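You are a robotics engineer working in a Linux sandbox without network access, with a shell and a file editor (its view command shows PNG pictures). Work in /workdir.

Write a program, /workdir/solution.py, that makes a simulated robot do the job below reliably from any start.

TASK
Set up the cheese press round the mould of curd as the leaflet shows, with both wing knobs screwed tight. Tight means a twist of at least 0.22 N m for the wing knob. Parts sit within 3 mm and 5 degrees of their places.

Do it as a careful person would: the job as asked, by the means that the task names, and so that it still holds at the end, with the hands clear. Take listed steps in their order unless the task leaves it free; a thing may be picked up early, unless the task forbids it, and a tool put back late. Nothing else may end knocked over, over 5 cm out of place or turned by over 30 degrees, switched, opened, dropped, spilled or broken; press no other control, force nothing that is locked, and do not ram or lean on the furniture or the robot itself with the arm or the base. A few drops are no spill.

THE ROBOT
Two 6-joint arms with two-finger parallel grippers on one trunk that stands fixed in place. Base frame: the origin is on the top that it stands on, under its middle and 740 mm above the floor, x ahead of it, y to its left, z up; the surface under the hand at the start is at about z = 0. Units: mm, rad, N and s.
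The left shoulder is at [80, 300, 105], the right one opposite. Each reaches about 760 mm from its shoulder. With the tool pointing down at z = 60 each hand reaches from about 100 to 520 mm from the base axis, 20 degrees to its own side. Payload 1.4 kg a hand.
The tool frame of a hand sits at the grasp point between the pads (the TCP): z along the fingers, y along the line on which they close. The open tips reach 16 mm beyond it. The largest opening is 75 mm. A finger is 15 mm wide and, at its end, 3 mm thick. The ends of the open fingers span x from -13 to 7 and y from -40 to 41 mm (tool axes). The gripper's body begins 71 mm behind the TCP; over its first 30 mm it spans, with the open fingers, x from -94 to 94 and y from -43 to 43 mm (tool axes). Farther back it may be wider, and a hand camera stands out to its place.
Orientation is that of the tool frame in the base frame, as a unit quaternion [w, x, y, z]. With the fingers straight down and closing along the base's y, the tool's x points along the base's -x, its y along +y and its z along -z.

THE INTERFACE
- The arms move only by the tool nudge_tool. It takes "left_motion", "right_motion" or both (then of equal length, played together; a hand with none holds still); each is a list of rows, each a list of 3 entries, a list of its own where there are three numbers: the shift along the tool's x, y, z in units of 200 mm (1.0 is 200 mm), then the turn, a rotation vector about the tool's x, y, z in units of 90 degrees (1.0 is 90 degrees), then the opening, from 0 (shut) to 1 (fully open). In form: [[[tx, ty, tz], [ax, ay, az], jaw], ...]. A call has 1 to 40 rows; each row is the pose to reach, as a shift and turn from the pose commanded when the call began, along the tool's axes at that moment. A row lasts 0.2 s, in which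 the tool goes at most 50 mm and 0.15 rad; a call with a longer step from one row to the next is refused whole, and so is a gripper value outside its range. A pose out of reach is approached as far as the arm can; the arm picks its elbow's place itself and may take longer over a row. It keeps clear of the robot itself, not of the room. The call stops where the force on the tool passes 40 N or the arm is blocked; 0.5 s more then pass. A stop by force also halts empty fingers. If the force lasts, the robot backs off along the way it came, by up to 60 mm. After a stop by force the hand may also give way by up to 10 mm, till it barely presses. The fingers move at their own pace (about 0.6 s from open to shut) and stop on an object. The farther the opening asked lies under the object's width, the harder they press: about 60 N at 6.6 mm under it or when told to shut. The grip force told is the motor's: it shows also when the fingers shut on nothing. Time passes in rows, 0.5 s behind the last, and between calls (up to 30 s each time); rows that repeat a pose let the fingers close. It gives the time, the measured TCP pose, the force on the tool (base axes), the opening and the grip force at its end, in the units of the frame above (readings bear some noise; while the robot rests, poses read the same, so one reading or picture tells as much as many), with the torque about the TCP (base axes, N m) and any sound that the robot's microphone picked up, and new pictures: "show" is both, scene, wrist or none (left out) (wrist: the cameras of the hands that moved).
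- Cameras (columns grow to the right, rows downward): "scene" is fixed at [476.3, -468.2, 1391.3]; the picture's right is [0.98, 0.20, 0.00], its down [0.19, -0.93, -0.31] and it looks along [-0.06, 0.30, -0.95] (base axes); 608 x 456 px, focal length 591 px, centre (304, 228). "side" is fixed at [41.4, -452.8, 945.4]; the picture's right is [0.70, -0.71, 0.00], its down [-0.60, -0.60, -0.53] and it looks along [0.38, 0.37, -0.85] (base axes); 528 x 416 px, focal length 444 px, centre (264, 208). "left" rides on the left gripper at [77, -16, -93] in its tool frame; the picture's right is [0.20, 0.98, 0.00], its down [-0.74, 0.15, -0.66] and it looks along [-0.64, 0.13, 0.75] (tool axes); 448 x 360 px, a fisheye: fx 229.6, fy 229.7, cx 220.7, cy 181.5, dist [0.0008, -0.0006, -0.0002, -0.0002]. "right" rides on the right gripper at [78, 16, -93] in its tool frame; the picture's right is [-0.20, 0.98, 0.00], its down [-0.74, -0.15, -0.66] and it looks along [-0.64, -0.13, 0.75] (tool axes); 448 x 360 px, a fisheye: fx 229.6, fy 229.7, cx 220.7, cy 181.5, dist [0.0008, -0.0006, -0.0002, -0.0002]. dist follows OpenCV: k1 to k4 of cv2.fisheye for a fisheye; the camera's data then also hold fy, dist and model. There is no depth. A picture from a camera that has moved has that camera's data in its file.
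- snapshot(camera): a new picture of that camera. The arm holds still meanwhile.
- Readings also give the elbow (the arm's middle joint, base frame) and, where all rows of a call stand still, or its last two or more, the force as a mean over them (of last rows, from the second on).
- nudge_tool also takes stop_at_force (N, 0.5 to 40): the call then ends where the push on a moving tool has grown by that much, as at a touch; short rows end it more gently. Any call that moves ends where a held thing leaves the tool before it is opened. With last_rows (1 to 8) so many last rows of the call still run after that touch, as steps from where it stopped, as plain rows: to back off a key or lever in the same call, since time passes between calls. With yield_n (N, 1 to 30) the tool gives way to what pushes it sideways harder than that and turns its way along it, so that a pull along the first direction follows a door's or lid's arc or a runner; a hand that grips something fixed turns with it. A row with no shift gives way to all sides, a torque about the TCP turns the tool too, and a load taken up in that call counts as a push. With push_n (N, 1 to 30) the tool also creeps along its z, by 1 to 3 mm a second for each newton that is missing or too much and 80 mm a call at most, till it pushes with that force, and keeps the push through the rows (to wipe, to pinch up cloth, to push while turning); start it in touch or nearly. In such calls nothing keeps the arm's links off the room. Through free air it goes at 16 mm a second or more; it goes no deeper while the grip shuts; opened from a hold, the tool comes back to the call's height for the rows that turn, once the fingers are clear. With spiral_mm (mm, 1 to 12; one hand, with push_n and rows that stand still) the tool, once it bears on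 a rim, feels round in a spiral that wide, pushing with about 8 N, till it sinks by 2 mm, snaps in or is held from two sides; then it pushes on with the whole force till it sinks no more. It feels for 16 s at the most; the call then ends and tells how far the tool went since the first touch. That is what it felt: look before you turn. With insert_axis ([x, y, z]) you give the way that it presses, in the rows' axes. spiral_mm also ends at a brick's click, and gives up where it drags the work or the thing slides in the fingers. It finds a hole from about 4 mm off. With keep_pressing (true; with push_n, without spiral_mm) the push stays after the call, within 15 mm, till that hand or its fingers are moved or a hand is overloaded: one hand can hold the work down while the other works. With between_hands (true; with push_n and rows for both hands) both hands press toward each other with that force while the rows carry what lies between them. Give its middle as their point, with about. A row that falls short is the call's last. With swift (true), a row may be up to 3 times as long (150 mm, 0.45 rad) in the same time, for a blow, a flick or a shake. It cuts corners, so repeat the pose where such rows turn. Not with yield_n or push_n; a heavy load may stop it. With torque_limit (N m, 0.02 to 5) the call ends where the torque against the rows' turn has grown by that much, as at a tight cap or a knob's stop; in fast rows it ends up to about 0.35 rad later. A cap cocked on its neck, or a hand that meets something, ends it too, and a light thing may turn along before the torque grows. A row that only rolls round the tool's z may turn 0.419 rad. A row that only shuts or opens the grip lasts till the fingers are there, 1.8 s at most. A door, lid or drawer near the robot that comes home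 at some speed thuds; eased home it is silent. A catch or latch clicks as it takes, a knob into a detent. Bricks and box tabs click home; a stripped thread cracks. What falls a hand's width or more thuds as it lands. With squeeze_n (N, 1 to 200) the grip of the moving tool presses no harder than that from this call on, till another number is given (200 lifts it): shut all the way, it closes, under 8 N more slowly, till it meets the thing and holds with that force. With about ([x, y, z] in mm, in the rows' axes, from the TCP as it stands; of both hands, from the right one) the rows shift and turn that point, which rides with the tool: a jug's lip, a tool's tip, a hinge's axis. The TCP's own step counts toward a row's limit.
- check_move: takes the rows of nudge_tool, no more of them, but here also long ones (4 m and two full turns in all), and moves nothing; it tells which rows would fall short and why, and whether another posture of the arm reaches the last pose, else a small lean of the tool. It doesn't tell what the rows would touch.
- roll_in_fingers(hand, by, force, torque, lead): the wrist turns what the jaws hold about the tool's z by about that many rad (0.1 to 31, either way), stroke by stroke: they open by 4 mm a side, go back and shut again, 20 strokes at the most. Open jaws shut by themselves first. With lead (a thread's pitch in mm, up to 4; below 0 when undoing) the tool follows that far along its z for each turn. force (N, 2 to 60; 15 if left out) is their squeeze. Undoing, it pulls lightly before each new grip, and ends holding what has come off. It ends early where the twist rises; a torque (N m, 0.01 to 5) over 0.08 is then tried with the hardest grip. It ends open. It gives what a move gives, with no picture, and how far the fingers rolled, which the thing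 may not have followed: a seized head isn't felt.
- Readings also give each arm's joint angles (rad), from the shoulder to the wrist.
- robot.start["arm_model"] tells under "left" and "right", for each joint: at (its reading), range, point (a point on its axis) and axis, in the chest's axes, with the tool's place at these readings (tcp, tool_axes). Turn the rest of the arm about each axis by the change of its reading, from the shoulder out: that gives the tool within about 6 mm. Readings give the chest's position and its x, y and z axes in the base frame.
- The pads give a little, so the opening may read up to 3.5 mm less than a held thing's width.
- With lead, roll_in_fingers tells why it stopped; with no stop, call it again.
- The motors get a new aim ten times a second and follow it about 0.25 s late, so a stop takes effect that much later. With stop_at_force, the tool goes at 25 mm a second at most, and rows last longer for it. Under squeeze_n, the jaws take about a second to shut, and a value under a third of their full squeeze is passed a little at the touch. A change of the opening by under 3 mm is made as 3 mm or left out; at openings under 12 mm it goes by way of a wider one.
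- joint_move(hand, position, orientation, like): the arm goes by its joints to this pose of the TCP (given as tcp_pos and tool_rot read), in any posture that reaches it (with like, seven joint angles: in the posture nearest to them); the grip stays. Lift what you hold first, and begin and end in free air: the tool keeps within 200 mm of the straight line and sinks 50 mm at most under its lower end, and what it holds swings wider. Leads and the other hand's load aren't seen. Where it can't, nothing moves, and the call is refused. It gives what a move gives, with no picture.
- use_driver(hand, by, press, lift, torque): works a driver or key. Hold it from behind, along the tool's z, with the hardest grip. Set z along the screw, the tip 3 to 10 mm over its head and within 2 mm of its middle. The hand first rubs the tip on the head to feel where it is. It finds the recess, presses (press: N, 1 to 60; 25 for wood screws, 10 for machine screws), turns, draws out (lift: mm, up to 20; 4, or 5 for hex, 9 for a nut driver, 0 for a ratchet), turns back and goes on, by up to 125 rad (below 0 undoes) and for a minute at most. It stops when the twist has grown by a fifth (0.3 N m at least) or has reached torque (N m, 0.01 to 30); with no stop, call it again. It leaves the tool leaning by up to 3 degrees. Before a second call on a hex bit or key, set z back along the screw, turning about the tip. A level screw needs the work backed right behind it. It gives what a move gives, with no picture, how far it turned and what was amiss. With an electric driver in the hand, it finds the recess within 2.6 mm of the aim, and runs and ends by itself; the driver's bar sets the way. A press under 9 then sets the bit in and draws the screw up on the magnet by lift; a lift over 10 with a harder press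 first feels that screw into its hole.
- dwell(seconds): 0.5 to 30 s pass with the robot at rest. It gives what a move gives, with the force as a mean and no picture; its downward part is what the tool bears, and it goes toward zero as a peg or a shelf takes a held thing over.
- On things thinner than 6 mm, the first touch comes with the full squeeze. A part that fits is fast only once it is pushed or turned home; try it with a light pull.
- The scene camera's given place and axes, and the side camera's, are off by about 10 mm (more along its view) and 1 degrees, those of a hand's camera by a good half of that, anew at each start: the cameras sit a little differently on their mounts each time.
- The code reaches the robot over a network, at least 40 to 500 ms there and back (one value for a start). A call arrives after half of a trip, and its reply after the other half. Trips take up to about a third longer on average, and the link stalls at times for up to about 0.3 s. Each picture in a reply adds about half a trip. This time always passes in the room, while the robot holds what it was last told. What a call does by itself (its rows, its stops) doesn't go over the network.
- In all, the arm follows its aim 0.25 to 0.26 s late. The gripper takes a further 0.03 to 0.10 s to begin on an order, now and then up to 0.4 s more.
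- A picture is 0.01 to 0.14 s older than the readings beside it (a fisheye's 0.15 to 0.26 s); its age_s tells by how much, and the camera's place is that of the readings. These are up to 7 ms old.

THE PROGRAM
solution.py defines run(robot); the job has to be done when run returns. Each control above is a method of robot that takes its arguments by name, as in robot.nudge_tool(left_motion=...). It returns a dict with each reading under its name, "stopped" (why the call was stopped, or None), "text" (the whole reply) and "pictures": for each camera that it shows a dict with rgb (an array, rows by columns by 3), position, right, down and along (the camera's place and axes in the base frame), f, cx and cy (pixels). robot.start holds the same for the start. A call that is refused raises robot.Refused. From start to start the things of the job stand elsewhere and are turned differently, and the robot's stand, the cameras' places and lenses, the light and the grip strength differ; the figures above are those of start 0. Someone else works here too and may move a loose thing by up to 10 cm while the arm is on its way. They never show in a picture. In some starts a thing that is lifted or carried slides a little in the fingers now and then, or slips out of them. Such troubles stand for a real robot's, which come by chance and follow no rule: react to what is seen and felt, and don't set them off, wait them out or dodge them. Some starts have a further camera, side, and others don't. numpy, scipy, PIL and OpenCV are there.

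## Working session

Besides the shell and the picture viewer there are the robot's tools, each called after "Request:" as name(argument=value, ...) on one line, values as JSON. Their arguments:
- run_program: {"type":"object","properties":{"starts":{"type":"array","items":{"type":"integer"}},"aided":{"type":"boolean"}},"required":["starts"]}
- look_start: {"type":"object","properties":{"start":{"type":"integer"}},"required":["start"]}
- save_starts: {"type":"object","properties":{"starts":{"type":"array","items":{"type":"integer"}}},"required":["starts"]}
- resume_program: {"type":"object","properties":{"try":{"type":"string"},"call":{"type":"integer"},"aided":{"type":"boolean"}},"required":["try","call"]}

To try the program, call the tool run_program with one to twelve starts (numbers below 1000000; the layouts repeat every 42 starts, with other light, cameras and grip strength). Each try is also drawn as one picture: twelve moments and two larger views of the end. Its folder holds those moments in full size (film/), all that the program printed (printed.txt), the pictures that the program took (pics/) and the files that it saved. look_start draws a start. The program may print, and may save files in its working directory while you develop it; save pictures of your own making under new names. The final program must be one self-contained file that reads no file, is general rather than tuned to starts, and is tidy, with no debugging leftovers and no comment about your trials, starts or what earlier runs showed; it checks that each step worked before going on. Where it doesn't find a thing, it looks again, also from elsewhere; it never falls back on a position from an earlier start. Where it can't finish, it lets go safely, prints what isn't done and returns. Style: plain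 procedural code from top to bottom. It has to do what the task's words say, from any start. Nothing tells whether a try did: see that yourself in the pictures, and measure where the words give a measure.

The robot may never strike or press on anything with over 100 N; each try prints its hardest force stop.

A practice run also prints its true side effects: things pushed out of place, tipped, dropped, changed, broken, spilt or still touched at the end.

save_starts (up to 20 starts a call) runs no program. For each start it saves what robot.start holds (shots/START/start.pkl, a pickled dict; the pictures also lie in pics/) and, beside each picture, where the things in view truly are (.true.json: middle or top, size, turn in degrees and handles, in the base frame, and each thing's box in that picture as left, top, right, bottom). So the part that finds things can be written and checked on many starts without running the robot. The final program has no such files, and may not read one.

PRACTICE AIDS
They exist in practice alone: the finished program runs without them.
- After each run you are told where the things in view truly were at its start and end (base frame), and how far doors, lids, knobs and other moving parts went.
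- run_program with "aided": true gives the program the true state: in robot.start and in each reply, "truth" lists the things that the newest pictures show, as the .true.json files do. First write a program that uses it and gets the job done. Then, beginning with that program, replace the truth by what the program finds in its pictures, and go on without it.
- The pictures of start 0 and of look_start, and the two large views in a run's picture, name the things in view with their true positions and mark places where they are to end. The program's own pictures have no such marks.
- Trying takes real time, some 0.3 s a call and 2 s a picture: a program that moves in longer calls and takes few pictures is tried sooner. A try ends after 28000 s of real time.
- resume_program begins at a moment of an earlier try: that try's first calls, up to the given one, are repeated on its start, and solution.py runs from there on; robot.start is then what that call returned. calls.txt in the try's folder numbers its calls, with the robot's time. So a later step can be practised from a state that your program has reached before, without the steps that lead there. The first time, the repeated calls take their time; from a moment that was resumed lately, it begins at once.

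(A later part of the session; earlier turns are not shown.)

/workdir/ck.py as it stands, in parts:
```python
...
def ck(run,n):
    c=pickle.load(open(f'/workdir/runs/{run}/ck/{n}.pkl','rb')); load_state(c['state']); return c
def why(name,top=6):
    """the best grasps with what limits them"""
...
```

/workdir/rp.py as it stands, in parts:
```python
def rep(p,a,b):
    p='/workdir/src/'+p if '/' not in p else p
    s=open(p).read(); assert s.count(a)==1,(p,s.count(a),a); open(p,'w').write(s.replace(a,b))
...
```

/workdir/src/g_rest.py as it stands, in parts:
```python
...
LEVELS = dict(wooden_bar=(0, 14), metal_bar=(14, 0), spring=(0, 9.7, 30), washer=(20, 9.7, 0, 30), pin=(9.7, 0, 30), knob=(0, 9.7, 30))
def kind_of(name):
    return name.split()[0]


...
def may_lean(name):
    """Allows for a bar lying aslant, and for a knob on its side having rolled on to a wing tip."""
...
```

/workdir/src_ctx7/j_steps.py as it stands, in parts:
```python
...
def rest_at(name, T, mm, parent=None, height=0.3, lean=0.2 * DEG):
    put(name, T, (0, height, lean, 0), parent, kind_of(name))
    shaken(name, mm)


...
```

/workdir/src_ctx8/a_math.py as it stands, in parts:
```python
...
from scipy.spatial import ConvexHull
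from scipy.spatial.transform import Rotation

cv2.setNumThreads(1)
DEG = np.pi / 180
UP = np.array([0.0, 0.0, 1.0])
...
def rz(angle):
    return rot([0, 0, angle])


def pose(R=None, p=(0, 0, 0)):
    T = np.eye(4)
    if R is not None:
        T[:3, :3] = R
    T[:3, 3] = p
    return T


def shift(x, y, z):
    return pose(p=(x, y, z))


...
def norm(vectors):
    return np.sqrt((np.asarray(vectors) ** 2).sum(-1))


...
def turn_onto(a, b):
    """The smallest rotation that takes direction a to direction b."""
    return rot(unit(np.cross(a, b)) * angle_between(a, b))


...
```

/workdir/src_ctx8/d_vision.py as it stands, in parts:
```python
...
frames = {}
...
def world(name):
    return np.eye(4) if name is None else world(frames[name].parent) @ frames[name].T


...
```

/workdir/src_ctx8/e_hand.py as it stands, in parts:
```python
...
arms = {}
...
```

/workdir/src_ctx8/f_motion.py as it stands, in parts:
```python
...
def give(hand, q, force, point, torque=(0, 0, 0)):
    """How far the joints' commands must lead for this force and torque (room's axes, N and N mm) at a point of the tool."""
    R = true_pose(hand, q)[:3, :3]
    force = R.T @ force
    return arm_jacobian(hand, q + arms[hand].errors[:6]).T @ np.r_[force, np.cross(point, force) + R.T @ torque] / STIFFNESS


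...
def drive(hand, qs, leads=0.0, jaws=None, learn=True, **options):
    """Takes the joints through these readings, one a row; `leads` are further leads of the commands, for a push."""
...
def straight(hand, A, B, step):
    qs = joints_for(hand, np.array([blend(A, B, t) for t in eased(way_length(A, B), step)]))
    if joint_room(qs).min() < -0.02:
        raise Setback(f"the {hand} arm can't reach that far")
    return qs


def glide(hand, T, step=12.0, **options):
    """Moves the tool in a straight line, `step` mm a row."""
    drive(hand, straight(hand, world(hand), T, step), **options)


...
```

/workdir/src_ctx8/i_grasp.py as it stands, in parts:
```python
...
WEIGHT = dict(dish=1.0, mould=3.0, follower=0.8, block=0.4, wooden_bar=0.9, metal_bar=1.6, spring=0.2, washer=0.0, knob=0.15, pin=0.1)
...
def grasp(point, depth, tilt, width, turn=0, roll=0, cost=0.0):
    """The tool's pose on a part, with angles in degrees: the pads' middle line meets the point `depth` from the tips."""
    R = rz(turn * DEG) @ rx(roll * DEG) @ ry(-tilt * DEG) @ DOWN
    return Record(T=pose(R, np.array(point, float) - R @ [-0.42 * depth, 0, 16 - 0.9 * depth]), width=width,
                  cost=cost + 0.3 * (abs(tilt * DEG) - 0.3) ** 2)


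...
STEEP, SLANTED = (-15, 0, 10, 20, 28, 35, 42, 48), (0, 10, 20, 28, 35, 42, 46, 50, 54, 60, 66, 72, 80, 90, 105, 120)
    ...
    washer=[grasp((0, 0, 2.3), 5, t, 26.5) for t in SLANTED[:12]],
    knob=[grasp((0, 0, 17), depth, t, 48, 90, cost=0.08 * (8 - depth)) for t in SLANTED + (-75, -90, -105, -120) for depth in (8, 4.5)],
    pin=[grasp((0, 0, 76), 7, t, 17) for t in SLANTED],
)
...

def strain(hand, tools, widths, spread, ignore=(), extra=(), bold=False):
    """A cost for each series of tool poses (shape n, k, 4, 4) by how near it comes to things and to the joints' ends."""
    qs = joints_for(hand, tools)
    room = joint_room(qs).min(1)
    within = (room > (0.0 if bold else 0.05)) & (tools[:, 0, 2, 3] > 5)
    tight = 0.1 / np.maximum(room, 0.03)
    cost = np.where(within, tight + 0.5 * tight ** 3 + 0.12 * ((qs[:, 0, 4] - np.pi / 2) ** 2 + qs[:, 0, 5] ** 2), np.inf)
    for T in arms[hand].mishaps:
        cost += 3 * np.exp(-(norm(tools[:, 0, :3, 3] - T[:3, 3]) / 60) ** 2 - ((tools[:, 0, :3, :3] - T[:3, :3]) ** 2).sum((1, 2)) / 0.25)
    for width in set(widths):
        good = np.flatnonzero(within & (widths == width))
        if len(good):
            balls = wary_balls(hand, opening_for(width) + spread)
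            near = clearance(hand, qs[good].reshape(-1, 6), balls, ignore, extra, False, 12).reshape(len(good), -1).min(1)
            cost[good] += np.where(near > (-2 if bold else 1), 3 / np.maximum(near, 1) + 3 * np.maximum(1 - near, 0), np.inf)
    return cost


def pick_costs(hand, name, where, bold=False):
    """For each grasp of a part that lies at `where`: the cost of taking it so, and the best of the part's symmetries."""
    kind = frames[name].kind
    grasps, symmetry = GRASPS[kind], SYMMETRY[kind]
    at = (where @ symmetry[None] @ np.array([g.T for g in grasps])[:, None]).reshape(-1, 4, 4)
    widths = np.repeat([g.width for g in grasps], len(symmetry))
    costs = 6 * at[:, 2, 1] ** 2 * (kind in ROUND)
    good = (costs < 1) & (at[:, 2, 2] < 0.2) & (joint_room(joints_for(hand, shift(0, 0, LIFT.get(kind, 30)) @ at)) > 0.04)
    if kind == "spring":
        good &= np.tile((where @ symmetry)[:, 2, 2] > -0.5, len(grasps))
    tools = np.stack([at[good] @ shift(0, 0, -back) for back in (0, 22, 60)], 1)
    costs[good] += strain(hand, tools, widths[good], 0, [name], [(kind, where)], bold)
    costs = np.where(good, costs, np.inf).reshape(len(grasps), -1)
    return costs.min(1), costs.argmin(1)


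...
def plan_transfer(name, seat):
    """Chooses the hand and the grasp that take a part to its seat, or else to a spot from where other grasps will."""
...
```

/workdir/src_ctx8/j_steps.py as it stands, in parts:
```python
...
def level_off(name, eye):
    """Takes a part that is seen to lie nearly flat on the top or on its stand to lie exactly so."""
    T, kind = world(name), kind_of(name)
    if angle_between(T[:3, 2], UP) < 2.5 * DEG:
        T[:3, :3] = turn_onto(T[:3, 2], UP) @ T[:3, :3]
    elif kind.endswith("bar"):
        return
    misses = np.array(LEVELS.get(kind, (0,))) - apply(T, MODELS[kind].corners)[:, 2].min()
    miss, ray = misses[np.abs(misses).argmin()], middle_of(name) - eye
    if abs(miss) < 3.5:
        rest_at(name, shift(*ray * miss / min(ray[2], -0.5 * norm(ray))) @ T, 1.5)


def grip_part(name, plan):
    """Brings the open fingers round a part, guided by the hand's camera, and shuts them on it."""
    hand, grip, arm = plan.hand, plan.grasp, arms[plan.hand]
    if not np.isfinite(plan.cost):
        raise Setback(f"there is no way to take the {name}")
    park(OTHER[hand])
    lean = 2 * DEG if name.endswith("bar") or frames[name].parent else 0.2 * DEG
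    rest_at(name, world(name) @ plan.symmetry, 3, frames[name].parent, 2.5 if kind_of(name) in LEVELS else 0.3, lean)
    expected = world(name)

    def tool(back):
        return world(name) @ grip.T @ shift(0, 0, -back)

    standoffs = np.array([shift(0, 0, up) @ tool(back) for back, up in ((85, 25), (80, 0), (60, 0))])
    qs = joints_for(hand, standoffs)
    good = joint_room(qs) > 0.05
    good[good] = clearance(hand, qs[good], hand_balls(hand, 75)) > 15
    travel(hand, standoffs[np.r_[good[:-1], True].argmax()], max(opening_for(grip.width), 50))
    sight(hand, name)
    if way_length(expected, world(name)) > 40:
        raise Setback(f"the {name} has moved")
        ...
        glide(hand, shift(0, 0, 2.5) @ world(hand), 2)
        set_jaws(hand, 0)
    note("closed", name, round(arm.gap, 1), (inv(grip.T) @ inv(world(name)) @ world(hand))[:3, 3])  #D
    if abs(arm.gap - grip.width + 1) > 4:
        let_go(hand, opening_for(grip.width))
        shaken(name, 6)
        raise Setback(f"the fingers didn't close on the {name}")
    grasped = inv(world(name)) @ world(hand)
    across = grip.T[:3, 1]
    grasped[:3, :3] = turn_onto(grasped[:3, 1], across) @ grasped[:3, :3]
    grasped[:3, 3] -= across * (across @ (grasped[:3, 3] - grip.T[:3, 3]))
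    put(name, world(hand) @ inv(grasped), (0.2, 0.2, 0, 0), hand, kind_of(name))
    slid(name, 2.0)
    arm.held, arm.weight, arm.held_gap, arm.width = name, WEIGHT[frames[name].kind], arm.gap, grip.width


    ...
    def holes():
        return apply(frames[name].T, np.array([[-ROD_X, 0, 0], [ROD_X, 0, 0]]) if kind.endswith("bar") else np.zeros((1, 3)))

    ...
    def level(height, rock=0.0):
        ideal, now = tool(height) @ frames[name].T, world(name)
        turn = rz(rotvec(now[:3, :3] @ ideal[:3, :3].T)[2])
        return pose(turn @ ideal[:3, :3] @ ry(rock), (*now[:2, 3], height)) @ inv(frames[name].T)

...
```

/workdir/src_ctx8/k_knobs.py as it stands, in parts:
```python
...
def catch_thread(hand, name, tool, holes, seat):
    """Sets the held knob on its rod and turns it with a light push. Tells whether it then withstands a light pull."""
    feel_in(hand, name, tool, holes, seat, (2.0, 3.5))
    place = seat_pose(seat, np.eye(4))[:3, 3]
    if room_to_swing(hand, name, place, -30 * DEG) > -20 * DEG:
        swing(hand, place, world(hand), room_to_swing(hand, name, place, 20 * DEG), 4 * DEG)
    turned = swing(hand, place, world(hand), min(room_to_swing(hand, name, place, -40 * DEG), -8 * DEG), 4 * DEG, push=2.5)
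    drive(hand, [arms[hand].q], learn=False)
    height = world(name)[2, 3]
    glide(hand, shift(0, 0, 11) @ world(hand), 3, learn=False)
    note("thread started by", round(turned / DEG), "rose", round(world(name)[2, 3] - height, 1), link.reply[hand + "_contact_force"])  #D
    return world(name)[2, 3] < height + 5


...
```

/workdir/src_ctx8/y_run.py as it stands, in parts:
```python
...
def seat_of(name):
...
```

```bash
cd /workdir && cat src/h_look.py; cat src/z_dev.py; cat ck.py dev.py
```

```text
# ---------------------------------------------------------------- looking

SEEN = 0.3


def take_view(camera):
    picture = link.robot.snapshot(camera=camera)["pictures"][camera]
    if camera + " camera" not in frames:
        left, _, right = np.linalg.svd(np.array([picture["right"], picture["down"], picture["along"]]).T)
        put(camera + " camera", pose(left @ right, picture["position"]), (12, 20, 1.2 * DEG, 1.2 * DEG))
    view = make_view(camera + " camera", picture)
    view.witness = (camera, link.reply["clock"]) if camera in SIDE else camera
    view.picture = picture  #D
    return view


def doubt(name):
    """The standard error of a thing's own place."""
    block = frames[name].block
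    return np.sqrt(belief.cov[block[:3], block[:3]].max())


def shaken(name, mm):
    """Allows for a thing having shifted by about that much on what it stands on."""
    shape = MODELS[frames[name].kind]
    upright = abs(world(name)[2, 2]) > 0.9
    loosen(name, mm, 0.1 * mm, 0.0, 0.0 if frames[name].kind in ROUND and upright else min(mm / shape.radius, 0.2))


def rest_at(name, T, mm, parent=None, height=0.3, lean=0.2 * DEG):
    """Takes a thing to stand at the pose T, give or take so many mm."""
    put(name, T, (0, height, lean, 0), parent, kind_of(name))
    shaken(name, mm)


def slid(name, mm):
    """Allows for a held thing having slid and swivelled between the pads."""
    frame = frames[name]
    swivel = min(mm * 1.2 * DEG, 8 * DEG)
    back = inv(frame.T)
    turn = np.vstack([np.cross(back[:3, 3], back[:3, :3].T).T, back[:3, :3]])
    ways = np.hstack([np.vstack([back[:3, :3], np.zeros((3, 3))]) * [mm, 0.2 * mm, mm], turn * [0.4 * swivel, swivel, 0.4 * swivel]])
    if frame.kind in ROUND:
        ways[5] = 0
    belief.cov[np.ix_(frame.block, frame.block)] += ways @ ways.T


def shown(view, name):
    """Whether enough of a thing is in the view to judge it."""
    shape = MODELS[frames[name].kind]
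    size = shape.radius * view.f / norm(middle_of(name) - world(view.camera)[:3, 3])
    return size > 5 and len(outline(view, name).points) > max(12, 1.0 * min(size, 60))


def match_among(view, name, guesses):
    """Fits a thing from the likeliest of several poses, of which the first is favoured, and keeps the best fit."""
    frame, rated = frames[name], []
    for k, T in enumerate(guesses):
        frame.T = inv(world(frame.parent)) @ T
        edges = outline(view, name, 1.5)
        if len(edges.points) >= 6:
            pixels, normals, _, weights = linearise(edges)
            rated.append((map_scores(view, pixels, normals, weights) + (k == 0), k))
    frame.T = inv(world(frame.parent)) @ guesses[0]
    before, best = remember(), (0.0, remember())
    for _, k in sorted(rated, reverse=True)[:5]:
        frame.T = inv(world(frame.parent)) @ guesses[k]
        best = max(best, (match(view, [name]) + 0.04 * (k == 0), remember()), key=lambda item: item[0])
        restore(before)
    restore(best[1])


def match_together(view, names):
    """Fits a view to these things, leaving out those that don't agree with it, and returns the others."""
    before = remember()
    match(view, names)
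    good = [name for name in names if agreement(outline(view, name)) >= SEEN]
    if len(good) < len(names):
        restore(before)
        match(view, good)
    return good


def line_up(view, camera, names):
    """Fits a view to the things in it; if many don't agree, tries again, allowing for a larger error of the camera."""
    before = remember()
    good = match_together(view, names)
    if len(good) < 0.7 * len(names):
        first = remember()
        restore(before)
        if camera in SIDE:
            lose_posture(camera, 5)
        else:
            loosen(view.camera, 8, 12, 0.8 * DEG, 0.8 * DEG)
        again = match_together(view, names)
        note("  lined up anew", len(good), len(again), "of", len(names))  #D
        if len(again) > max(len(good), 1) or ("base" in again and "base" not in good):
            return again
        restore(first)
    return good


def look(camera, *wanted, guesses=None):
    """Takes a picture and corrects the filter by it. Returns how well each thing that should show agrees with it.
    `guesses` are motions, in the room's axes, that the first wanted thing may have made."""
    view = link.view = take_view(camera)
    unsure = wanted[0] if guesses is not None else None
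    if unsure:
        guesses = inv(world(frames[unsure].parent)) @ guesses @ world(unsure)
    eye = world(view.camera)[:3, 3]
    for name in things():
        shaken(name, 0.1)
    if camera in SIDE and arms[camera].gap > 30 and not arms[camera].held and doubt(view.camera) > 0.35:
        match(view, fingers(camera), SEEN)
    held = [arm.held for arm in arms.values() if arm.held]
    if camera in SIDE and arms[camera].held:
        match(view, [arms[camera].held], SEEN)
    around = sorted(things(), key=lambda name: norm(middle_of(name) - eye) - 2 * MODELS[frames[name].kind].radius)
    around = [name for name in around if name != "leaflet" and shown(view, name)]
    around = [name for k, name in enumerate(around) if k < 9 or name in wanted]
    around = [name for name in around if name != unsure]
    known = line_up(view, camera, [name for name in around if doubt(name) < 1.6] or around)
    for name in around:
        if name not in known or doubt(name) > 1:
            match(view, [name], SEEN + 0.05)
    if unsure:
        match_among(view, unsure, world(frames[unsure].parent) @ guesses)
        around.append(unsure)
    for hand in SIDE:
        if hand != camera and norm(world(hand)[:3, 3] - eye) < 420:
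            match(view, fingers(hand) + [name for name in held if name == arms[hand].held], SEEN)
    found = {name: agreement(outline(view, name)) for name in around + [name for name in held if shown(view, name)]}
    trace_view(view, found, wanted)  #D
    return found


def sight(hand, name):
    if look(hand, name).get(name, 0) < SEEN:
        raise Setback(f"the {name} isn't where it was")


PARKED = {hand: pose(rz(65 * DEG * side), arm_foot(hand)) @ pose(ry(-20 * DEG) @ DOWN, (230, 0, 240)) for hand, side in SIDE.items()}


def park(hand):
    if way_length(world(hand), PARKED[hand]) > 40:
        travel(hand, PARKED[hand])


def room_beside(hand, qs, other_poses):
    """The clearance of these joint readings, with the other tool where it is and at each of the given poses."""
    other, balls = arms[OTHER[hand]], carried_balls(hand, 75)
    room, now = clearance(hand, qs, balls, limit=60), other.q
    for T in other_poses:
        other.q = joints_for(OTHER[hand], T)
        locate_hand(OTHER[hand])
        room = np.minimum(room, clearance(hand, qs, balls[:1], things(), limit=60))
    other.q = now
    locate_hand(OTHER[hand])
    return room


def viewpoints(hand, points, distance, steepness, across=None, other_poses=()):
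    """Tool poses from which the hand's camera sees the points, the best first: near to the given distance and
    steepness, and if possible square to the direction `across`."""
    random, n, target = np.random.default_rng(2), 4000, np.mean(points, 0)
    bearing = heading(target - arm_foot(hand)) + random.uniform(-1.7, 1.7, n)
    steep, far = np.clip(steepness + random.normal(size=n) * 0.3, 0.1, 1.5), distance * np.exp(random.uniform(-0.1, 0.8, n))
    ray = np.column_stack([np.cos(bearing) * np.cos(steep), np.sin(bearing) * np.cos(steep), -np.sin(steep)])
    angles = np.column_stack([bearing + np.pi / 2, np.pi / 2 + steep, random.normal(size=n) * 0.6, -random.uniform(15, 27, n) * DEG])
    R = Rotation.from_euler("ZXZ", angles[:, :3]).as_matrix() @ Rotation.from_euler("x", angles[:, 3:]).as_matrix()
    T = np.tile(np.eye(4), (n, 1, 1))
    T[:, :3, :3], T[:, :3, 3] = R, target - ray * far[:, None]
    T = T @ inv(frames[hand + " camera"].T)
    qs = joints_for(hand, T)
    cost = 2 * np.log(far / distance) + (steep - steepness) ** 2 + 0.15 * angles[:, 2] ** 2
    if across is not None:
        cost += 2.5 * (np.cos(bearing - heading(across))) ** 2
    best = [k for k in np.argsort(cost) if joint_room(qs[k]) > 0.12 and T[k, 2, 3] > 70 and abs(T[k, 2, 1]) < 0.85][:150]
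    best = [k for k, room in zip(best, room_beside(hand, qs[best], other_poses) if best else []) if room > 32][:40]
    own = [hand] + fingers(hand)
    for k in best:
        cost[k] += 4 * hidden(target - ray[k] * far[k], np.array(points), own, [OTHER[hand]]).mean()
    return [T[k] for k in sorted(best, key=lambda k: cost[k])]


def go_and_see(hand, points, distance, steepness, across=None, other_poses=()):
    """Takes the hand to where its camera sees the points; tells whether there is such a place."""
    for T in viewpoints(hand, points, distance, steepness, across, other_poses)[:3]:
        try:
            travel(hand, T, 75)
            return True
        except Setback:
            continue
    return False


def go_to_see(points, distance, steepness, across=None):
    """Takes the handier hand to where its camera sees the points and returns it, or None if neither gets there."""
    for hand in sorted(SIDE, key=lambda hand: norm(np.mean(points, 0) - arm_foot(hand))):
        park(OTHER[hand])
        if go_and_see(hand, points, distance, steepness, across):
            return hand
    return None


# ---------------------------------------------------------------- searching

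PATROL = np.array([(x, y, 0.0) for x in (380, 200, 560) for y in (0, 250, -250, 480, -480)])


def find_leaflet(view):
    """Fits the leaflet by itself, as its few long edges could mislead the filter, and keeps the best fit of all views."""
    leaflet = frames["leaflet"]
    fits = [(link.leaflet_fit, world("leaflet"), leaflet.parent)]
    for _, _, T in sightings(view, "leaflet")[:6]:
        rating = try_pose(view, "leaflet", T) * colour_fit(view, "leaflet")[1]
        fits.append((rating, world("leaflet"), None if view.fisheye else view.camera))
    link.leaflet_fit, T, parent = max(fits, key=lambda fit: fit[0])
    put("leaflet", T, (0, 0, 0, 0), parent, "leaflet" if link.leaflet_fit > 0.15 else None)


def find_rest(view):
    """Seeks the bars' rest, which they mostly hide, to either side under the metal bar."""
    bar, fits = world("metal_bar"), []
    for side in (-33, 33):
        put("rest", pose(rz(heading(bar[:3, 0])), (*bar[:2, 3], 0)) @ shift(0, side, 0), (2, 0.3, 0, 1 * DEG), None, "rest")
        before = remember()
        fits.append((match(view, ["rest"]), world("rest")))
        restore(before)
    fit, T = max(fits, key=lambda item: item[0])
    note("rest", [round(f, 2) for f, _ in fits])  #D
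    if fit > 0.45:
        rest_at("rest", T, 3)
    else:
        forget("rest")


def search(camera, names):
    """Checks these things against a new picture, forgets those that it belies, and seeks those that are missing."""
    seen = look(camera, *names)
    for name in set(names) & set(seen):
        colour, in_sight = colour_fit(link.view, name)
        ray, witnesses = apply(inv(world(link.view.camera)), middle_of(name)), frames[name].witnesses
        fair = in_sight > 0.7 and (camera not in SIDE or (norm(ray) < 400 and angle_between(ray, UP) < 40 * DEG))
        if in_sight > 0.4 and seen[name] * colour > 0.9 * LIKELY.get(kind_of(name), 0.45):
            witnesses.add(link.view.witness)
        elif fair and seen[name] * colour < (0.28 if len(witnesses) < 2 else 0.12):
            note("  forgot", name, round(seen[name], 2), round(colour, 2), round(in_sight, 2))  #D
            forget(name)
    discover(link.view, [name for name in names if name not in things() and name != "leaflet"])
    if "leaflet" in names:
        find_leaflet(link.view)
    if "metal_bar" in names and "metal_bar" in things() and "rest" not in things() and shown(link.view, "metal_bar"):
        find_rest(link.view)
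    note("search", camera, "unsure", [n for n in names if len(frames[n].witnesses) == 1], "missing", [n for n in names if n not in things()]); trace_view(link.view, {}, ())  #D


def find(names):
    """Seeks things with every camera, then from close by, till each has been seen from two places."""
    for camera in link.cameras + list(SIDE):
        search(camera, names)
    for hand in SIDE:
        park(hand)
    for camera in link.cameras:
        search(camera, names)
    visited = []
    for _ in range(len(names) + len(PATROL) + 3):
        known = things()
        places = [middle_of(name) for name in names if name in known and len(frames[name].witnesses) < 2 and name != "leaflet"]
        places += [middle_of(part) for stand, part in (("rest", "metal_bar"), ("board", "washer 1")) if part in names and part in known and stand not in known]
        if set(names) - set(known) - {"board"}:
            places += list(PATROL)
        places = [place for place in places if all(norm(place - other) > 50 for other in visited)]
        if not places:
            break
        visited.append(places[0])
        hand = go_to_see(places[:1], 250, 1.2)
        if hand:
            search(hand, names)


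def find_press():
    """Looks from above whether the press still stands where it did, and follows it if it doesn't."""
    for camera in link.cameras:
        shaken("base", 3)
        if look(camera, "base").get("base", 1) < SEEN:
            loosen("base", 40, 0, 0, 8 * DEG)
            match(link.view, [name for name in things() if "base" in chain(name)], SEEN)


def aim_spout(view, reach):
    """Turns the dish by up to so many degrees, till its spout fits a view. Tells whether the view shows that well enough."""
    sides = SPOUT.edges[(SPOUT.edges[:, 1] < -62) & (np.abs(SPOUT.edges[:, 4]) > 0.9)]
    angles = np.arange(-reach, reach, 0.2) * DEG
    T = inv(world(view.camera)) @ world("dish") @ np.array([pose(rz(angle)) for angle in angles])
    pixels = project(view, carry(T, sides))
    normals = (project(view, carry(T, sides[:, :3] + sides[:, 3:6])) - pixels)[..., ::-1] * [1, -1]
    spots = project(view, carry(T, np.array([(x, y, 17.7) for y in (-68, -71, -74, -86) for x in (-6, -2, 2, 6)])))
    colour = cv2.remap(colour_map(view, "dish"), spots.astype(np.float32), None, cv2.INTER_LINEAR) @ np.repeat([1, 1, 1, -2.5], 4) / 12
    values = maximum_filter1d(map_values(view, pixels, normals), 5, axis=0)
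    scores = np.sqrt(np.prod([np.maximum(values[:, sides[:, 0] * side > 0].mean(1), 0) for side in (-1, 1)], 0))
    best = (scores * (0.3 + colour)).argmax()
    weights = np.maximum(scores - 0.8 * scores[best], 0) * (np.abs(angles - angles[best]) < 3 * DEG) + 1e-9
    askance = abs(unit(apply(T[best], SPOUT.middle)) @ T[best, :3, 0])
    view.spout = (scores[best], askance, weights @ angles / weights.sum() / DEG, colour[best]); note("spout", np.array(view.spout))  #D
    if scores[best] < 0.47 or colour[best] < 0.25 or askance > 0.55:
        return False
    frames["dish"].T = frames["dish"].T @ pose(rz(weights @ angles / weights.sum()))
    return True


def see_spout():
    """Looks down on the dish from close by, to learn which way its spout points."""
    for steepness in (1.4, 1.1, 1.5):
        hand = go_to_see(apply(world("dish"), turns(8)[:, :3, 0] * 70 + 20 * UP), 260 - 50 * steepness, steepness)
        if hand:
            shaken("dish", 1)
            sight(hand, "dish")
            if (frames["dish"].parent and aim_spout(link.view, 20)) or aim_spout(link.view, 180):
                return
    raise Setback("the dish's spout isn't seen")


# ---------------------------------------------------------------- development only
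import glob, os, pickle, sys, time
sys.path.insert(0, "/workdir")
np.set_printoptions(precision=2, suppress=True, linewidth=170, floatmode="maxprec")
KIND = {'cheese press base': 'base', 'whey dish': 'dish', 'curd mould': 'mould', 'follower disc': 'follower', 'pusher block': 'block', 'wooden pressing bar': 'wooden_bar', 'metal cross bar': 'metal_bar', 'press spring': 'spring', 'nylon washer': 'washer', 'wing knob': 'knob', 'gauge pin': 'pin', 'peg board': 'board', 'bar rest': 'rest', 'leaflet': 'leaflet'}
DEV = Record(older=[], calls=0, views=0, truth=[], start=None, offline=False)


class Counting:
    def __init__(self, robot): self.robot = robot
    def __getattr__(self, key):
        f = getattr(self.robot, key)
        if not callable(f) or key == "Refused": return f
        def call(**kw):
            r = f(**kw); DEV.calls += 1
            if key == "snapshot" and r.get("truth"): DEV.older = (DEV.truth + DEV.older)[:60]; DEV.truth = r["truth"]
            return r
        return call


def note(*a):
    if DEV.offline: return
    with open("log.txt", "a") as f: print(f"[{DEV.calls} {link.reply.get('clock', 0):.0f}s]", *a, file=f)


def truth_pose(t):
    k = KIND[t['name']]; c = np.array(t['centre']); yaw = t['yaw'] * DEG
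    if t['tilt'] > 60:
        return shift(c[0], c[1], 0) @ pose(rz(yaw)) @ RESTING[k][-1]
    T = pose(rz(yaw), [c[0], c[1], t['foot_top_z'][0]])
    if k == 'wooden_bar' and t['tilt'] > 2:
        to = rz(-yaw) @ (np.array([260, 130 if c[1] > -50 else -130, 0]) - c)
        if t['tilt'] > 15: return pose(rz(yaw) @ rx(np.sign((rz(-yaw) @ [1, 0, 0])[1]) * t['tilt'] * DEG), c) @ shift(0, 0, -9.1)
        return pose(rz(yaw) @ ry(-np.sign(to[0]) * t['tilt'] * DEG), c) @ shift(0, 0, -9.1)
    return T @ shift(0, 8, 0) if k == 'dish' else T


def draw(view, names, s=2, rgb=None, crop=None, gamma=0.8, colours={}):
    im = (np.clip((view.rgb if rgb is None else rgb) / 255., 0, 1) ** gamma * 255).astype(np.uint8)[..., ::-1]
    im = cv2.resize(im, None, fx=s, fy=s, interpolation=cv2.INTER_CUBIC)
    for n in names:
        e = outline(view, n, 3.5)
        if len(e.points) < 1: continue
        for p in linearise(e)[0]: cv2.circle(im, tuple(((p + 0.5) * s * 16 - 8).astype(int)), 10 if s < 3 else 16, colours.get(n, (0, 255, 0)), -1, cv2.LINE_AA, 4)
    if crop is not None:
        c, r = crop; x0, y0 = int((c[0] - r) * s), int((c[1] - r) * s); w = int(2 * r * s)
        im = cv2.copyMakeBorder(im, w, w, w, w, 0)[y0 + w:y0 + 2 * w, x0 + w:x0 + 2 * w]
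    return im[::-1, ::-1].copy() if view.fisheye else im


def dev_state():
    return dict(frames=frames, arms=arms, cov=belief.cov, calls=DEV.calls, views=DEV.views, extra={k: v for k, v in vars(link).items() if k not in ("robot", "reply", "view")})


def load_state(s):
    frames.clear(); frames.update(s["frames"]); arms.clear(); arms.update(s["arms"]); belief.cov = s["cov"]
    for a in arms.values(): a.mishaps = getattr(a, "mishaps", [])
    DEV.calls, DEV.views = s["calls"], s["views"]; vars(link).update(s.get("extra", {}))


def trace_view(view, found, wanted):
    if DEV.offline: return
    DEV.views += 1; os.makedirs("dbg", exist_ok=True); tag = f"dbg/{DEV.views:03d}_{view.camera.split()[0]}"
    s = dev_state(); s["cov"] = s["cov"].astype(np.float32)
    pickle.dump(dict(state=s, picture={**view.picture, "rgb": cv2.imencode(".png", view.picture["rgb"])[1]}, camera=view.camera, found=found, truth=DEV.truth), open(tag + ".pkl", "wb"))
    low = {n: round(a, 2) for n, a in found.items() if a < 0.3 or n in wanted[:2]}
    if found and "knob" not in str(wanted) or min(low.values(), default=1) < 0.4: note("look", DEV.views, view.camera.split()[0], len(found), low)


def dev_truth(name):
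    if name not in things(): return
    for t in DEV.truth:
        if KIND[t["name"]] in (frames[name].kind, "base") and (t["centre"][2] > 35 or name == "base"):
            note("  truth", KIND[t["name"]], t["centre"], t["foot_top_z"], t["yaw"], t["tilt"])
    note("  mine", world(name)[:3, 3], round(heading(world(name)[:3, 0]) / DEG, 1), "base", world("base")[:3, 3], round(heading(world("base")[:3, 0]) / DEG, 1))


def dev_step(name, todo=None):
    os.makedirs("ck", exist_ok=True)
    if todo is not None: DEV.left = len(todo)
    pickle.dump(dict(state=dev_state(), left=DEV.left, q={h: arms[h].q for h in arms}, clock=link.reply["clock"]), open(f"ck/{DEV.calls}.pkl", "wb"))
    note("=====", name, "checkpoint", DEV.calls, "cpu", round(time.process_time()))


def dev_start(robot, todo):
    link.robot = Counting(robot)
    if robot.start["clock"] > 0.5:
        best = None
        for f in glob.glob(open("/workdir/resume.txt").read().strip() + "/ck/*.pkl"):
            c = pickle.load(open(f, "rb")); d = sum(np.abs(c["q"][h] - read_joints(robot.start, h)).sum() for h in SIDE) + 1e-4 * abs(c["clock"] - robot.start["clock"])
            if best is None or d < best[0]: best = d, c, f
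        load_state(best[1]["state"]); print("resumed", best[2], best[0]); take_readings(robot.start)
        del todo[:len(todo) - best[1]["left"]]
    DEV.left = len(todo); DEV.first = robot.start.get("truth") or []


def dev_survey():
    out = {}
    for n in things():
        ts = [norm(np.array(t["centre"]) - middle_of(n)) for t in DEV.first + DEV.truth + DEV.older if KIND[t["name"]] == kind_of(n)]
        if ts: out[n] = round(min(ts))
    note("survey", out)


def dev_move(hand, was, part):
    arm = arms[hand]
    if np.abs(part[-1][0] - arm.q).max() > 7 * DEG: note("LAG", (part[-1][0] - arm.q) / DEG, link.reply["text"][:300].replace("\n", " "))
    with open("moves.pkl", "ab") as f:
        pickle.dump(dict(hand=hand, call=DEV.calls, q0=was[0], c0=was[1], rows=np.array([c for c, _ in part]), q=arm.q, held=arm.held, load=load_give(hand, arm.q), stopped=link.reply["stopped"], force=link.reply[hand + "_contact_force"], torque=link.reply[hand + "_torque"]), f)


def dev_rel(name):
    ts = {KIND[t["name"]]: t for t in sorted(DEV.truth, key=lambda t: -norm(np.array(t["centre"]) - world(name)[:3, 3]))}
    k = frames[name].kind
    if k in ts and "base" in ts:
        mine = apply(world(name), MODELS[k].middle) - world("base")[:3, 3]; true = np.array(ts[k]["centre"]) - [*ts["base"]["centre"][:2], 0]
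        note("   belief - truth", (mine - true).round(0))
from dev import *
def ck(run,n):
    c=pickle.load(open(f'/workdir/runs/{run}/ck/{n}.pkl','rb')); load_state(c['state']); return c
def why(name,top=6):
    """the best grasps with what limits them"""
    kind=kind_of(name); where=world(name); rows=[]
    for h in SIDE:
        for g in GRASPS[kind]:
            for sy in SYMMETRY[kind]:
                at=where@sy@g.T
                if at[2,2]>=0.2: continue
                tools=np.array([at@shift(0,0,-b) for b in (0,22,60)]); qs=joints_for(h,tools); room=joint_room(qs).min()
                if room<0: continue
                rows.append((clearance(h,qs,wary_balls(h,opening_for(g.width)),[name],[(kind,where)],False,12).min(),h,at,qs,g,room))
    rows.sort(key=lambda r:-r[0])
    for c,h,at,qs,g,room in rows[:top]:
        b=wary_balls(h,opening_for(g.width)); al=things()
        each={o:round(clearance(h,qs,b,[x for x in al if x!=o],(),False,12).min(),1) for o in al+[None]}
        print(h,round(c,1),'room',round(room,2),'tcp',at[:3,3].round(),'z',at[:3,2].round(2),'w',g.width,{o:v for o,v in each.items() if v<each[None] or o is None})
import sys,glob,pickle,json,time,os
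sys.path.insert(0,'/workdir')
_files=[f for f in sorted(glob.glob('/workdir/src/[a-z]_*.py'))]
for _f in _files: exec(compile(open(_f).read(),_f,'exec'))
from mont import mont
np.set_printoptions(precision=2,suppress=True,linewidth=170)
def all_truth(s,extra=()):
    import truth as tr
    out=tr.truth(s%42 if s!=60 else 60)
    for t in extra:
        if not any(o['name']==t['name'] and np.linalg.norm(np.array(o['centre'])-t['centre'])<3 for o in out): out.append(t)
    return out
def clear():
    frames.clear(); arms.clear(); belief.cov=np.zeros((0,0))
def put_truth(things,sig=(0.4,0.2,0.1*DEG,0.4*DEG)):
    names=[]
    for t in things:
        k=KIND[t['name']]
        if k not in MODELS or 3<t['tilt']<60: continue
        n=k if k not in('spring','washer','knob') else f"{k} {1+sum(x.startswith(k) for x in names)}"
        if n in names: continue
        put(n,truth_pose(t),sig,None,k); names.append(n)
    return names
def read_q(r,h):
    w,x,y,z=r[h+'_tool_rot']; T=pose(Rotation.from_quat([x,y,z,w]).as_matrix(),r[h+'_tcp_pos']); return ik(h,T)
def campose(p): 
    U,_,V=np.linalg.svd(np.array([p['right'],p['down'],p['along']]).T); return pose(U@V,p['position'])
DEV.offline=True
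def load_look(f):
    d=pickle.load(open(f,'rb')); load_state(d['state']); belief.cov=belief.cov.astype(float)
    p=dict(d['picture']); p['rgb']=cv2.imdecode(p['rgb'],1); v=make_view(d['camera'],p); v.picture=p
    return v,d
```

```bash
cd /workdir && cat rp.py plantest.py build.py lg; sed -n 1,140p src/d_vision.py
```

```text
def rep(p,a,b):
    p='/workdir/src/'+p if '/' not in p else p
    s=open(p).read(); assert s.count(a)==1,(p,s.count(a),a); open(p,'w').write(s.replace(a,b))
def cut(p,a,b,new):
    p='/workdir/src/'+p if '/' not in p else p
    s=open(p).read(); i=s.index(a); j=s.index(b,i) if b else len(s); open(p,'w').write(s[:i]+new+s[j:])
from dev import *
import truth
# offline: plan every step of a layout, assuming that each one works
def setup(s):
    clear(); st=truth.load(s); link.reply=st
    for h in SIDE: add_hand(h,ik(h,PARKED[h]),75)
    for t in truth.truth(s):
        k=KIND[t['name']]; n=k if k not in("spring","washer","knob") else f"{k} {1+sum(x.startswith(k) for x in frames)}"
        T=truth_pose(t)
        if n not in frames: rest_at(n,T,1)
    if 'rest' not in frames and 'metal_bar' in frames and 'wooden_bar' in frames:
        m,w=world('metal_bar'),world('wooden_bar'); rest_at('rest',shift(0,0,-14)@m@shift(0,33*np.sign((inv(m)@w)[1,3]),0),1)
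if __name__=='__main__':
  for s in map(int,sys.argv[1:]):
    setup(s); out=[]; t0=time.process_time()
    B=world('base'); DRAG,TURN=float(os.environ.get('DRAG',0)),float(os.environ.get('TURN',0))
    foot=min((arm_foot(h) for h in SIDE),key=lambda f:norm(f-B[:3,3])); way=unit((foot-B[:3,3])*[1,1,0]); skew=wrap(heading(B[:3,0])-heading(way),np.pi)
    out.append(f"r{norm(foot-B[:3,3]):.0f} skew{skew/DEG:.0f}")
    rest_at('base',shift(*way*DRAG)@B@pose(rz(np.sign(skew)*TURN*DEG)),1)
    for name in ORDER:
        seat=seat_of(name)
        if name not in frames: rest_at(name,seat_pose(seat,np.eye(4)),1); out.append(name+' ?'); continue
        p=plan_transfer(name,seat); txt=''
        for _ in range(3):
          if p.spot is not None:
            txt+=f'{p.hand[0]}{">^"[int(p.spot[2,3]>50)]}'; rest_at(name,p.spot,1); p=plan_transfer(name,seat)
        c,w,d=place_costs(p.hand,name,seat,p.grasp.T[None],[p.grasp.width])
        out.append(f"{name[:2]+name[-1]} {txt}{p.hand[0]}{'S' if abs(p.grasp.T[2,1])>.9 else round(np.degrees(np.arccos(-p.grasp.T[2,2])))}/{p.cost:.1f}"+(f"d{d[0]:.0f}" if d[0] else ''))
        rest_at(name,seat_pose(seat,turns(24)[0] if name.startswith(('washer','spring')) else seat.ways[w[0]]),1)
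    print(s,' '.join(out),f'{time.process_time()-t0:.0f}s',flush=True)
#!/usr/bin/env python3
import sys,glob,re
mode=sys.argv[1] if len(sys.argv)>1 else 'dev'
text=''
for f in sorted(glob.glob('/workdir/src/[a-z]_*.py')):
    if mode=='final' and f.endswith('_dev.py'): continue
    text+=open(f).read()
if mode=='final': text=''.join(l for l in text.splitlines(True) if not l.rstrip().endswith('#D'))
else: text='import os\nos.environ["OMP_NUM_THREADS"]=os.environ["OPENBLAS_NUM_THREADS"]="1"\n'+text
compile(text,'solution.py','exec')
open('/workdir/solution.py','w').write(text); print(mode,text.count('\n'),'lines')
#!/bin/bash
# lg RUN [from-pattern] : compact log
sed -n "/${2:-.}/,\$p" runs/$1/log.txt | cut -d' ' -f1,3- | tr -s ' ' | sed 's/\.0\b//g' | cut -c1-${W:-170}


# ---------------------------------------------------------------- what is where: frames and their uncertainty

frames = {}
belief = Record(cov=np.zeros((0, 0)))


def new_block(sigmas):
    """Makes room in the filter for further unknowns and returns their indices."""
    n, k = len(belief.cov), len(sigmas)
    cov = np.zeros((n + k, n + k))
    cov[:n, :n], cov[n:, n:] = belief.cov, np.diag(np.square(sigmas))
    belief.cov = cov
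    return np.arange(n, n + k)


def reset_block(block, cov):
    belief.cov[block, :], belief.cov[:, block] = 0, 0
    belief.cov[np.ix_(block, block)] = cov


def spread(T, sideways, height, lean, yaw):
    """Covariance, in the axes of the pose T, of errors along and about the room's axes."""
    R = np.kron(np.eye(2), T[:3, :3])
    return R.T @ np.diag(np.square([sideways, sideways, height, lean, lean, yaw]) + 1e-12) @ R


def world(name):
    return np.eye(4) if name is None else world(frames[name].parent) @ frames[name].T


def put(name, T, sigmas, parent=None, kind=None):
    """Declares a frame to be at the pose T in the room, fixed to a parent, with these errors (see spread)."""
    if name not in frames:
        frames[name] = Record(block=new_block(np.zeros(6)), arm=None, witnesses=set())
    frame = frames[name]
    frame.kind, frame.parent, frame.T = kind, parent, inv(world(parent)) @ T
    reset_block(frame.block, spread(T, *sigmas))


def loosen(name, *sigmas):
    block = frames[name].block
    belief.cov[np.ix_(block, block)] += spread(world(name), *sigmas)


def chain(name):
    return [] if name is None else [name] + chain(frames[name].parent)


def nudge_frames(step):
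    for name, frame in frames.items():
        if frame.arm is not None:
            frame.arm.errors = frame.arm.errors + step[frame.block]
            locate_hand(name)
        elif len(frame.block) and step[frame.block].any():
            frame.T = frame.T @ pose(rot(step[frame.block[3:]]), step[frame.block[:3]])


def remember():
    return belief.cov.copy(), {name: (f.T, f.arm and f.arm.errors) for name, f in frames.items()}


def restore(memory):
    belief.cov = memory[0].copy()
    for name, (T, errors) in memory[1].items():
        frames[name].T = T
        if errors is not None:
            frames[name].arm.errors = errors


# ---------------------------------------------------------------- pictures and model edges

def make_view(camera, picture):
    """A picture with its colour gradients: one channel of brightness, two of hue."""
    rgb = cv2.GaussianBlur(picture["rgb"].astype(np.float32), (0, 0), 0.7)
    level = rgb.mean(2, keepdims=True) + 20
    grey = cv2.GaussianBlur(level, (0, 0), 4.0)[..., None]
    hue = cv2.GaussianBlur((rgb + 20) / level, (0, 0), 2.0)
    gradients = []
    for dx, dy in ((1, 0), (0, 1)):
        g = cv2.Scharr(rgb, cv2.CV_32F, dx, dy, scale=1 / 32) / grey
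        light = g.mean(2, keepdims=True)
        tint = g - light * hue
        gradients.append(np.dstack([light, 1.3 * (tint[..., 0] - tint[..., 2]), 2.0 * tint[..., 1]]))
    gx, gy = gradients
    tensor = np.dstack([(gx * gx).sum(2), (gx * gy).sum(2), (gy * gy).sum(2)])
    return Record(camera=camera, rgb=rgb, tensor=tensor, maps=None, plan=None, fisheye=picture.get("model") == "fisheye",
                  f=picture["f"], centre=np.array([picture["cx"], picture["cy"]]) - 0.5, size=np.array(rgb.shape[1::-1]))


def project(view, points):
    """Pixels of points given in the camera's axes."""
    if view.fisheye:
        off = np.maximum(np.hypot(points[..., 0], points[..., 1]), 1e-9)
        return view.centre + points[..., :2] * (view.f * np.arctan2(off, points[..., 2]) / off)[..., None]
    return view.centre + points[..., :2] * (view.f / np.maximum(points[..., 2], 1e-3))[..., None]


def in_picture(view, pixels, border=3):
    inside = ((pixels > border) & (pixels < view.size - 1 - border)).all(-1)
    return inside & (norm(pixels - view.centre) < 236 - border) if view.fisheye else inside


def hidden(eye, points, skip=(), hands=SIDE):
    """Which points of the room are hidden from the eye by the things and the arms."""
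    covered = np.zeros(len(points), bool)
    ray, length = unit(points - eye), norm(points - eye)
    for name, frame in frames.items():
        if frame.kind is None or name in skip:
            continue
        shape, back = MODELS[frame.kind], inv(world(name))
        centre = apply(inv(back), shape.middle) - eye
        near = np.flatnonzero(~covered & (norm(centre - ray * np.clip(ray @ centre, 0, length)[:, None]) < shape.radius))
        for solid in shape.solids if len(near) else ():
            covered[near] |= length_inside(solid, apply(back, eye), apply(back, points[near])) > 0.6
    return covered | hidden_by_links(eye, ray, length, hands)


def model_edges(kind, eye, focal, spacing):
    """Edge points, directions and weights of a model seen from an eye in its own axes, about `spacing` pixels apart."""
    shape = MODELS[kind]
    per_sample = EDGE_STEP * focal / max(norm(shape.middle - eye) - 0.4 * shape.radius, 40)
    edges = shape.edges[::max(1, int(round(spacing / per_sample)))]
    centre, direction, radius = edges[:, :3], edges[:, 3:6], edges[:, 6:7]
    to_eye = eye - centre
    to_eye -= direction * (to_eye * direction).sum(1, keepdims=True)
    sine = np.minimum(np.abs(radius) / np.maximum(norm(to_eye), 1e-6)[:, None], 1)
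    points = centre + radius * np.sqrt(1 - sine ** 2) * np.cross(direction, unit(to_eye)) + np.abs(radius) * sine * unit(to_eye)
    return points, direction, edges[:, 7]


def outline(view, name, spacing=2.5):
    """The edge points of a thing that the view should show."""
    T, camera = world(name), world(view.camera)
    points, directions, weights = model_edges(frames[name].kind, apply(inv(T), camera[:3, 3]), view.f, spacing)
    local = apply(inv(camera) @ T, points)
    keep = in_picture(view, project(view, local))
    keep[keep] = ~hidden(camera[:3, 3], apply(T, points[keep]))
    return Record(view=view, name=name, points=points[keep], directions=directions[keep], weights=weights[keep])
```

```bash
cd /workdir && cat > /tmp/e1.py <<'EOF'
from rp import *
rep('a_math.py','from scipy.spatial.transform import Rotation\n','from scipy.spatial.transform import Rotation\nfrom scipy.special import expit\n')
rep('j_steps.py','''        rest_at(name, shift(*ray * miss / min(ray[2], -0.5 * norm(ray))) @ T, 1.5)
''','''        rest_at(name, shift(*ray * miss / min(ray[2], -0.5 * norm(ray))) @ T, 1.5)
        may_lean(name)
''')
rep('j_steps.py','''    lean = 2 * DEG if name.endswith("bar") or frames[name].parent else 0.2 * DEG
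    rest_at(name, world(name) @ plan.symmetry, 3, frames[name].parent, 2.5 if kind_of(name) in LEVELS else 0.3, lean)
    expected = world(name)

    def tool(back):
        return world(name) @ grip.T @ shift(0, 0, -back)
''','''    kind, parent = kind_of(name), frames[name].parent
    rest_at(name, world(name) @ plan.symmetry, 3, parent, 2.5 if kind in LEVELS else 0.3, (2 if parent else 0.2) * DEG)
    may_lean(name)
    expected = world(name)

    def tool(back):
        return unrolled(kind, world(name)) @ grip.T @ shift(0, 0, -back)
''')
rep('j_steps.py','''    across = grip.T[:3, 1]
    grasped[:3, :3] = turn_onto(grasped[:3, 1], across) @ grasped[:3, :3]
''','''    across, play = grip.T[:3, 1], 4 * DEG * (kind == "knob")
    if not play:
        grasped[:3, :3] = turn_onto(grasped[:3, 1], across) @ grasped[:3, :3]
''')
rep('j_steps.py','''(0.2, 0.2, 0, 0), hand, kind_of(name))''','''(0.2, 0.2, play, play), hand, kind)''')
rep('j_steps.py','''name, WEIGHT[frames[name].kind], arm.gap''','''name, WEIGHT[kind], arm.gap''')
rep('i_grasp.py','''def strain(''','''def unrolled(kind, T):
    """The pose by which a part is taken: for a knob that has rolled on to a wing tip, the one with its wings level."""
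    return T @ pose(rz(-np.arctan(T[2, 0] / T[2, 1]))) if kind == "knob" and abs(T[2, 1]) > 0.7 else T


def strain(''')
rep('i_grasp.py','''    at = (where @ symmetry[None] @''','''    at = (unrolled(kind, where) @ symmetry[None] @''')
rep('i_grasp.py','''    knob=[grasp((0, 0, 17), depth, t, 48, 90, cost=0.08 * (8 - depth)) for t in SLANTED + (-75, -90, -105, -120) for depth in (8, 4.5)],
''','''    knob=[grasp((0, 0, 17), depth, t, 48, 90, cost=0.08 * (8 - depth)) for t in SLANTED + (-60, -75, -90, -105, -120) for depth in (8, 4.5)]
    + [grasp((0, 0, 15), 4.5, t * side, 48, 90) for t in (135, 150, 165, 179) for side in (1, -1)]
    + [grasp((x, 0, 11.6), 6, t, 23, 0, roll, 1) for t in range(-15, 46, 15) for roll in (90, -90) for x in (-8, 8)],
''')
rep('k_knobs.py','''    drive(hand, [arms[hand].q], learn=False)
    height = world(name)[2, 3]
    glide(hand, shift(0, 0, 11) @ world(hand), 3, learn=False)
''','''    drive(hand, [arms[hand].q], learn=False)
    height, qs = world(name)[2, 3], straight(hand, world(hand), shift(0, 0, 6) @ world(hand), 2)
    drive(hand, qs, np.linspace(0, 1, len(qs))[:, None] * give(hand, qs[0], 2.5 * UP, holes[0]), learn=False)
''')
rep('k_knobs.py','''    return world(name)[2, 3] < height + 5''','''    return world(name)[2, 3] < height + 8''')
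EOF
PYTHONPATH=. python3 /tmp/e1.py && cat > /tmp/t1.py <<'EOF'
from ck import *
ck('044_start3',510)
for n in ('knob 1','knob 2'):
    print(n,world(n).round(2)); why(n,4)
    t=time.process_time(); p=plan_transfer(n,seat_of(n)); print(p.hand,p.cost,p.grasp.width,p.grasp.T[:3,2],p.spot,time.process_time()-t)
EOF
PYTHONPATH=. OMP_NUM_THREADS=1 python3 /tmp/t1.py; W=200 ./lg 044_start3 '===== fit knob 1' | head -20
```

```text
[510 ===== fit knob 1 checkpoint 510 cpu 85
[510 plan knob 1 left cost inf tilt 0 [-0. -3.36 25.8 ] None
[510 SETBACK there is no way to take the knob 1
[511 look 165 scene 9 {'base': 0.62}
[512 look 166 side 9 {'base': 0.57}
[513 search scene unsure ['knob 1'] missing []
[514 search side unsure ['knob 1'] missing []
[515 search left unsure ['knob 1'] missing []
[516 search right unsure ['knob 1'] missing []
[518 search scene unsure ['knob 1'] missing []
[519 search side unsure ['knob 1'] missing []
[521 search right unsure [] missing []
[521 plan knob 1 left cost inf tilt 0 [-0. -3.36 25.8 ] None
[521 SETBACK there is no way to take the knob 1
[522 look 181 scene 9 {'base': 0.65}
[523 look 182 side 9 {'base': 0.59}
[524 search scene unsure ['knob 1'] missing []
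[525 search side unsure ['knob 1'] missing []
[526 search left unsure ['knob 1'] missing []
[527 search right unsure [] missing []Traceback (most recent call last):
  File "/tmp/t1.py", line 1, in <module>
    from ck import *
  File "/workdir/ck.py", line 1, in <module>
    from dev import *
  File "/workdir/dev.py", line 4, in <module>
    for _f in _files: exec(compile(open(_f).read(),_f,'exec'))
                      ~~~~^^^^^^^^^^^^^^^^^^^^^^^^^^^^^^^^^^^^
  File "/workdir/src/a_math.py", line 10, in <module>
    import cv2
ModuleNotFoundError: No module named 'cv2'
```

```bash
cd /workdir && cat > py <<'EOF'
#!/bin/bash
cd /workdir; PYTHONPATH=/workdir:$PYTHONPATH OMP_NUM_THREADS=1 OPENBLAS_NUM_THREADS=1 exec python3 "$@"
EOF
chmod +x py; ./py /tmp/t1.py
```

```text
knob 1 [[   0.99   -0.      0.16  128.59]
 [   0.16    0.     -0.99 -166.41]
 [  -0.      1.      0.      8.99]
 [   0.      0.      0.      1.  ]]
right 3.6 room 0.17 tcp [ 120. -180.   20.] z [ 0. -0. -1.] w 23 {None: np.float64(3.6)}
right 3.6 room 0.2 tcp [ 136. -177.   20.] z [ 0. -0. -1.] w 23 {None: np.float64(3.6)}
right 3.0 room 0.28 tcp [ 123. -179.   20.] z [-0.26 -0.04 -0.97] w 23 {None: np.float64(3.0)}
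right 3.0 room 0.29 tcp [ 139. -177.   20.] z [-0.26 -0.04 -0.97] w 23 {None: np.float64(3.0)}
right 7.313111442783565 23 [ 0. -1. -0.] [[  1.     0.     0.   245.  ]
 [  0.     0.    -1.    86.6 ]
 [  0.     1.     0.     9.17]
 [  0.     0.     0.     1.  ]] 0.46543948999999996
knob 2 [[   0.93   -0.     -0.37  277.11]
 [  -0.37   -0.     -0.93 -396.17]
 [  -0.      1.     -0.      9.36]
 [   0.      0.      0.      1.  ]]
right 5.4 room 0.43 tcp [ 272. -410.   21.] z [ 0.  0. -1.] w 48 {None: np.float64(5.4)}
right 5.4 room 0.4 tcp [ 270. -414.   21.] z [ 0.  0. -1.] w 48 {None: np.float64(5.4)}
right 4.8 room 0.4 tcp [ 271. -412.   21.] z [ 0.06  0.16 -0.98] w 48 {None: np.float64(4.8)}
right 4.5 room 0.4 tcp [ 271. -411.   21.] z [-0.1  -0.24 -0.97] w 48 {None: np.float64(4.5)}
right 2.073336632370661 48 [ 0.    0.91 -0.41] None 0.08224600999999998
```

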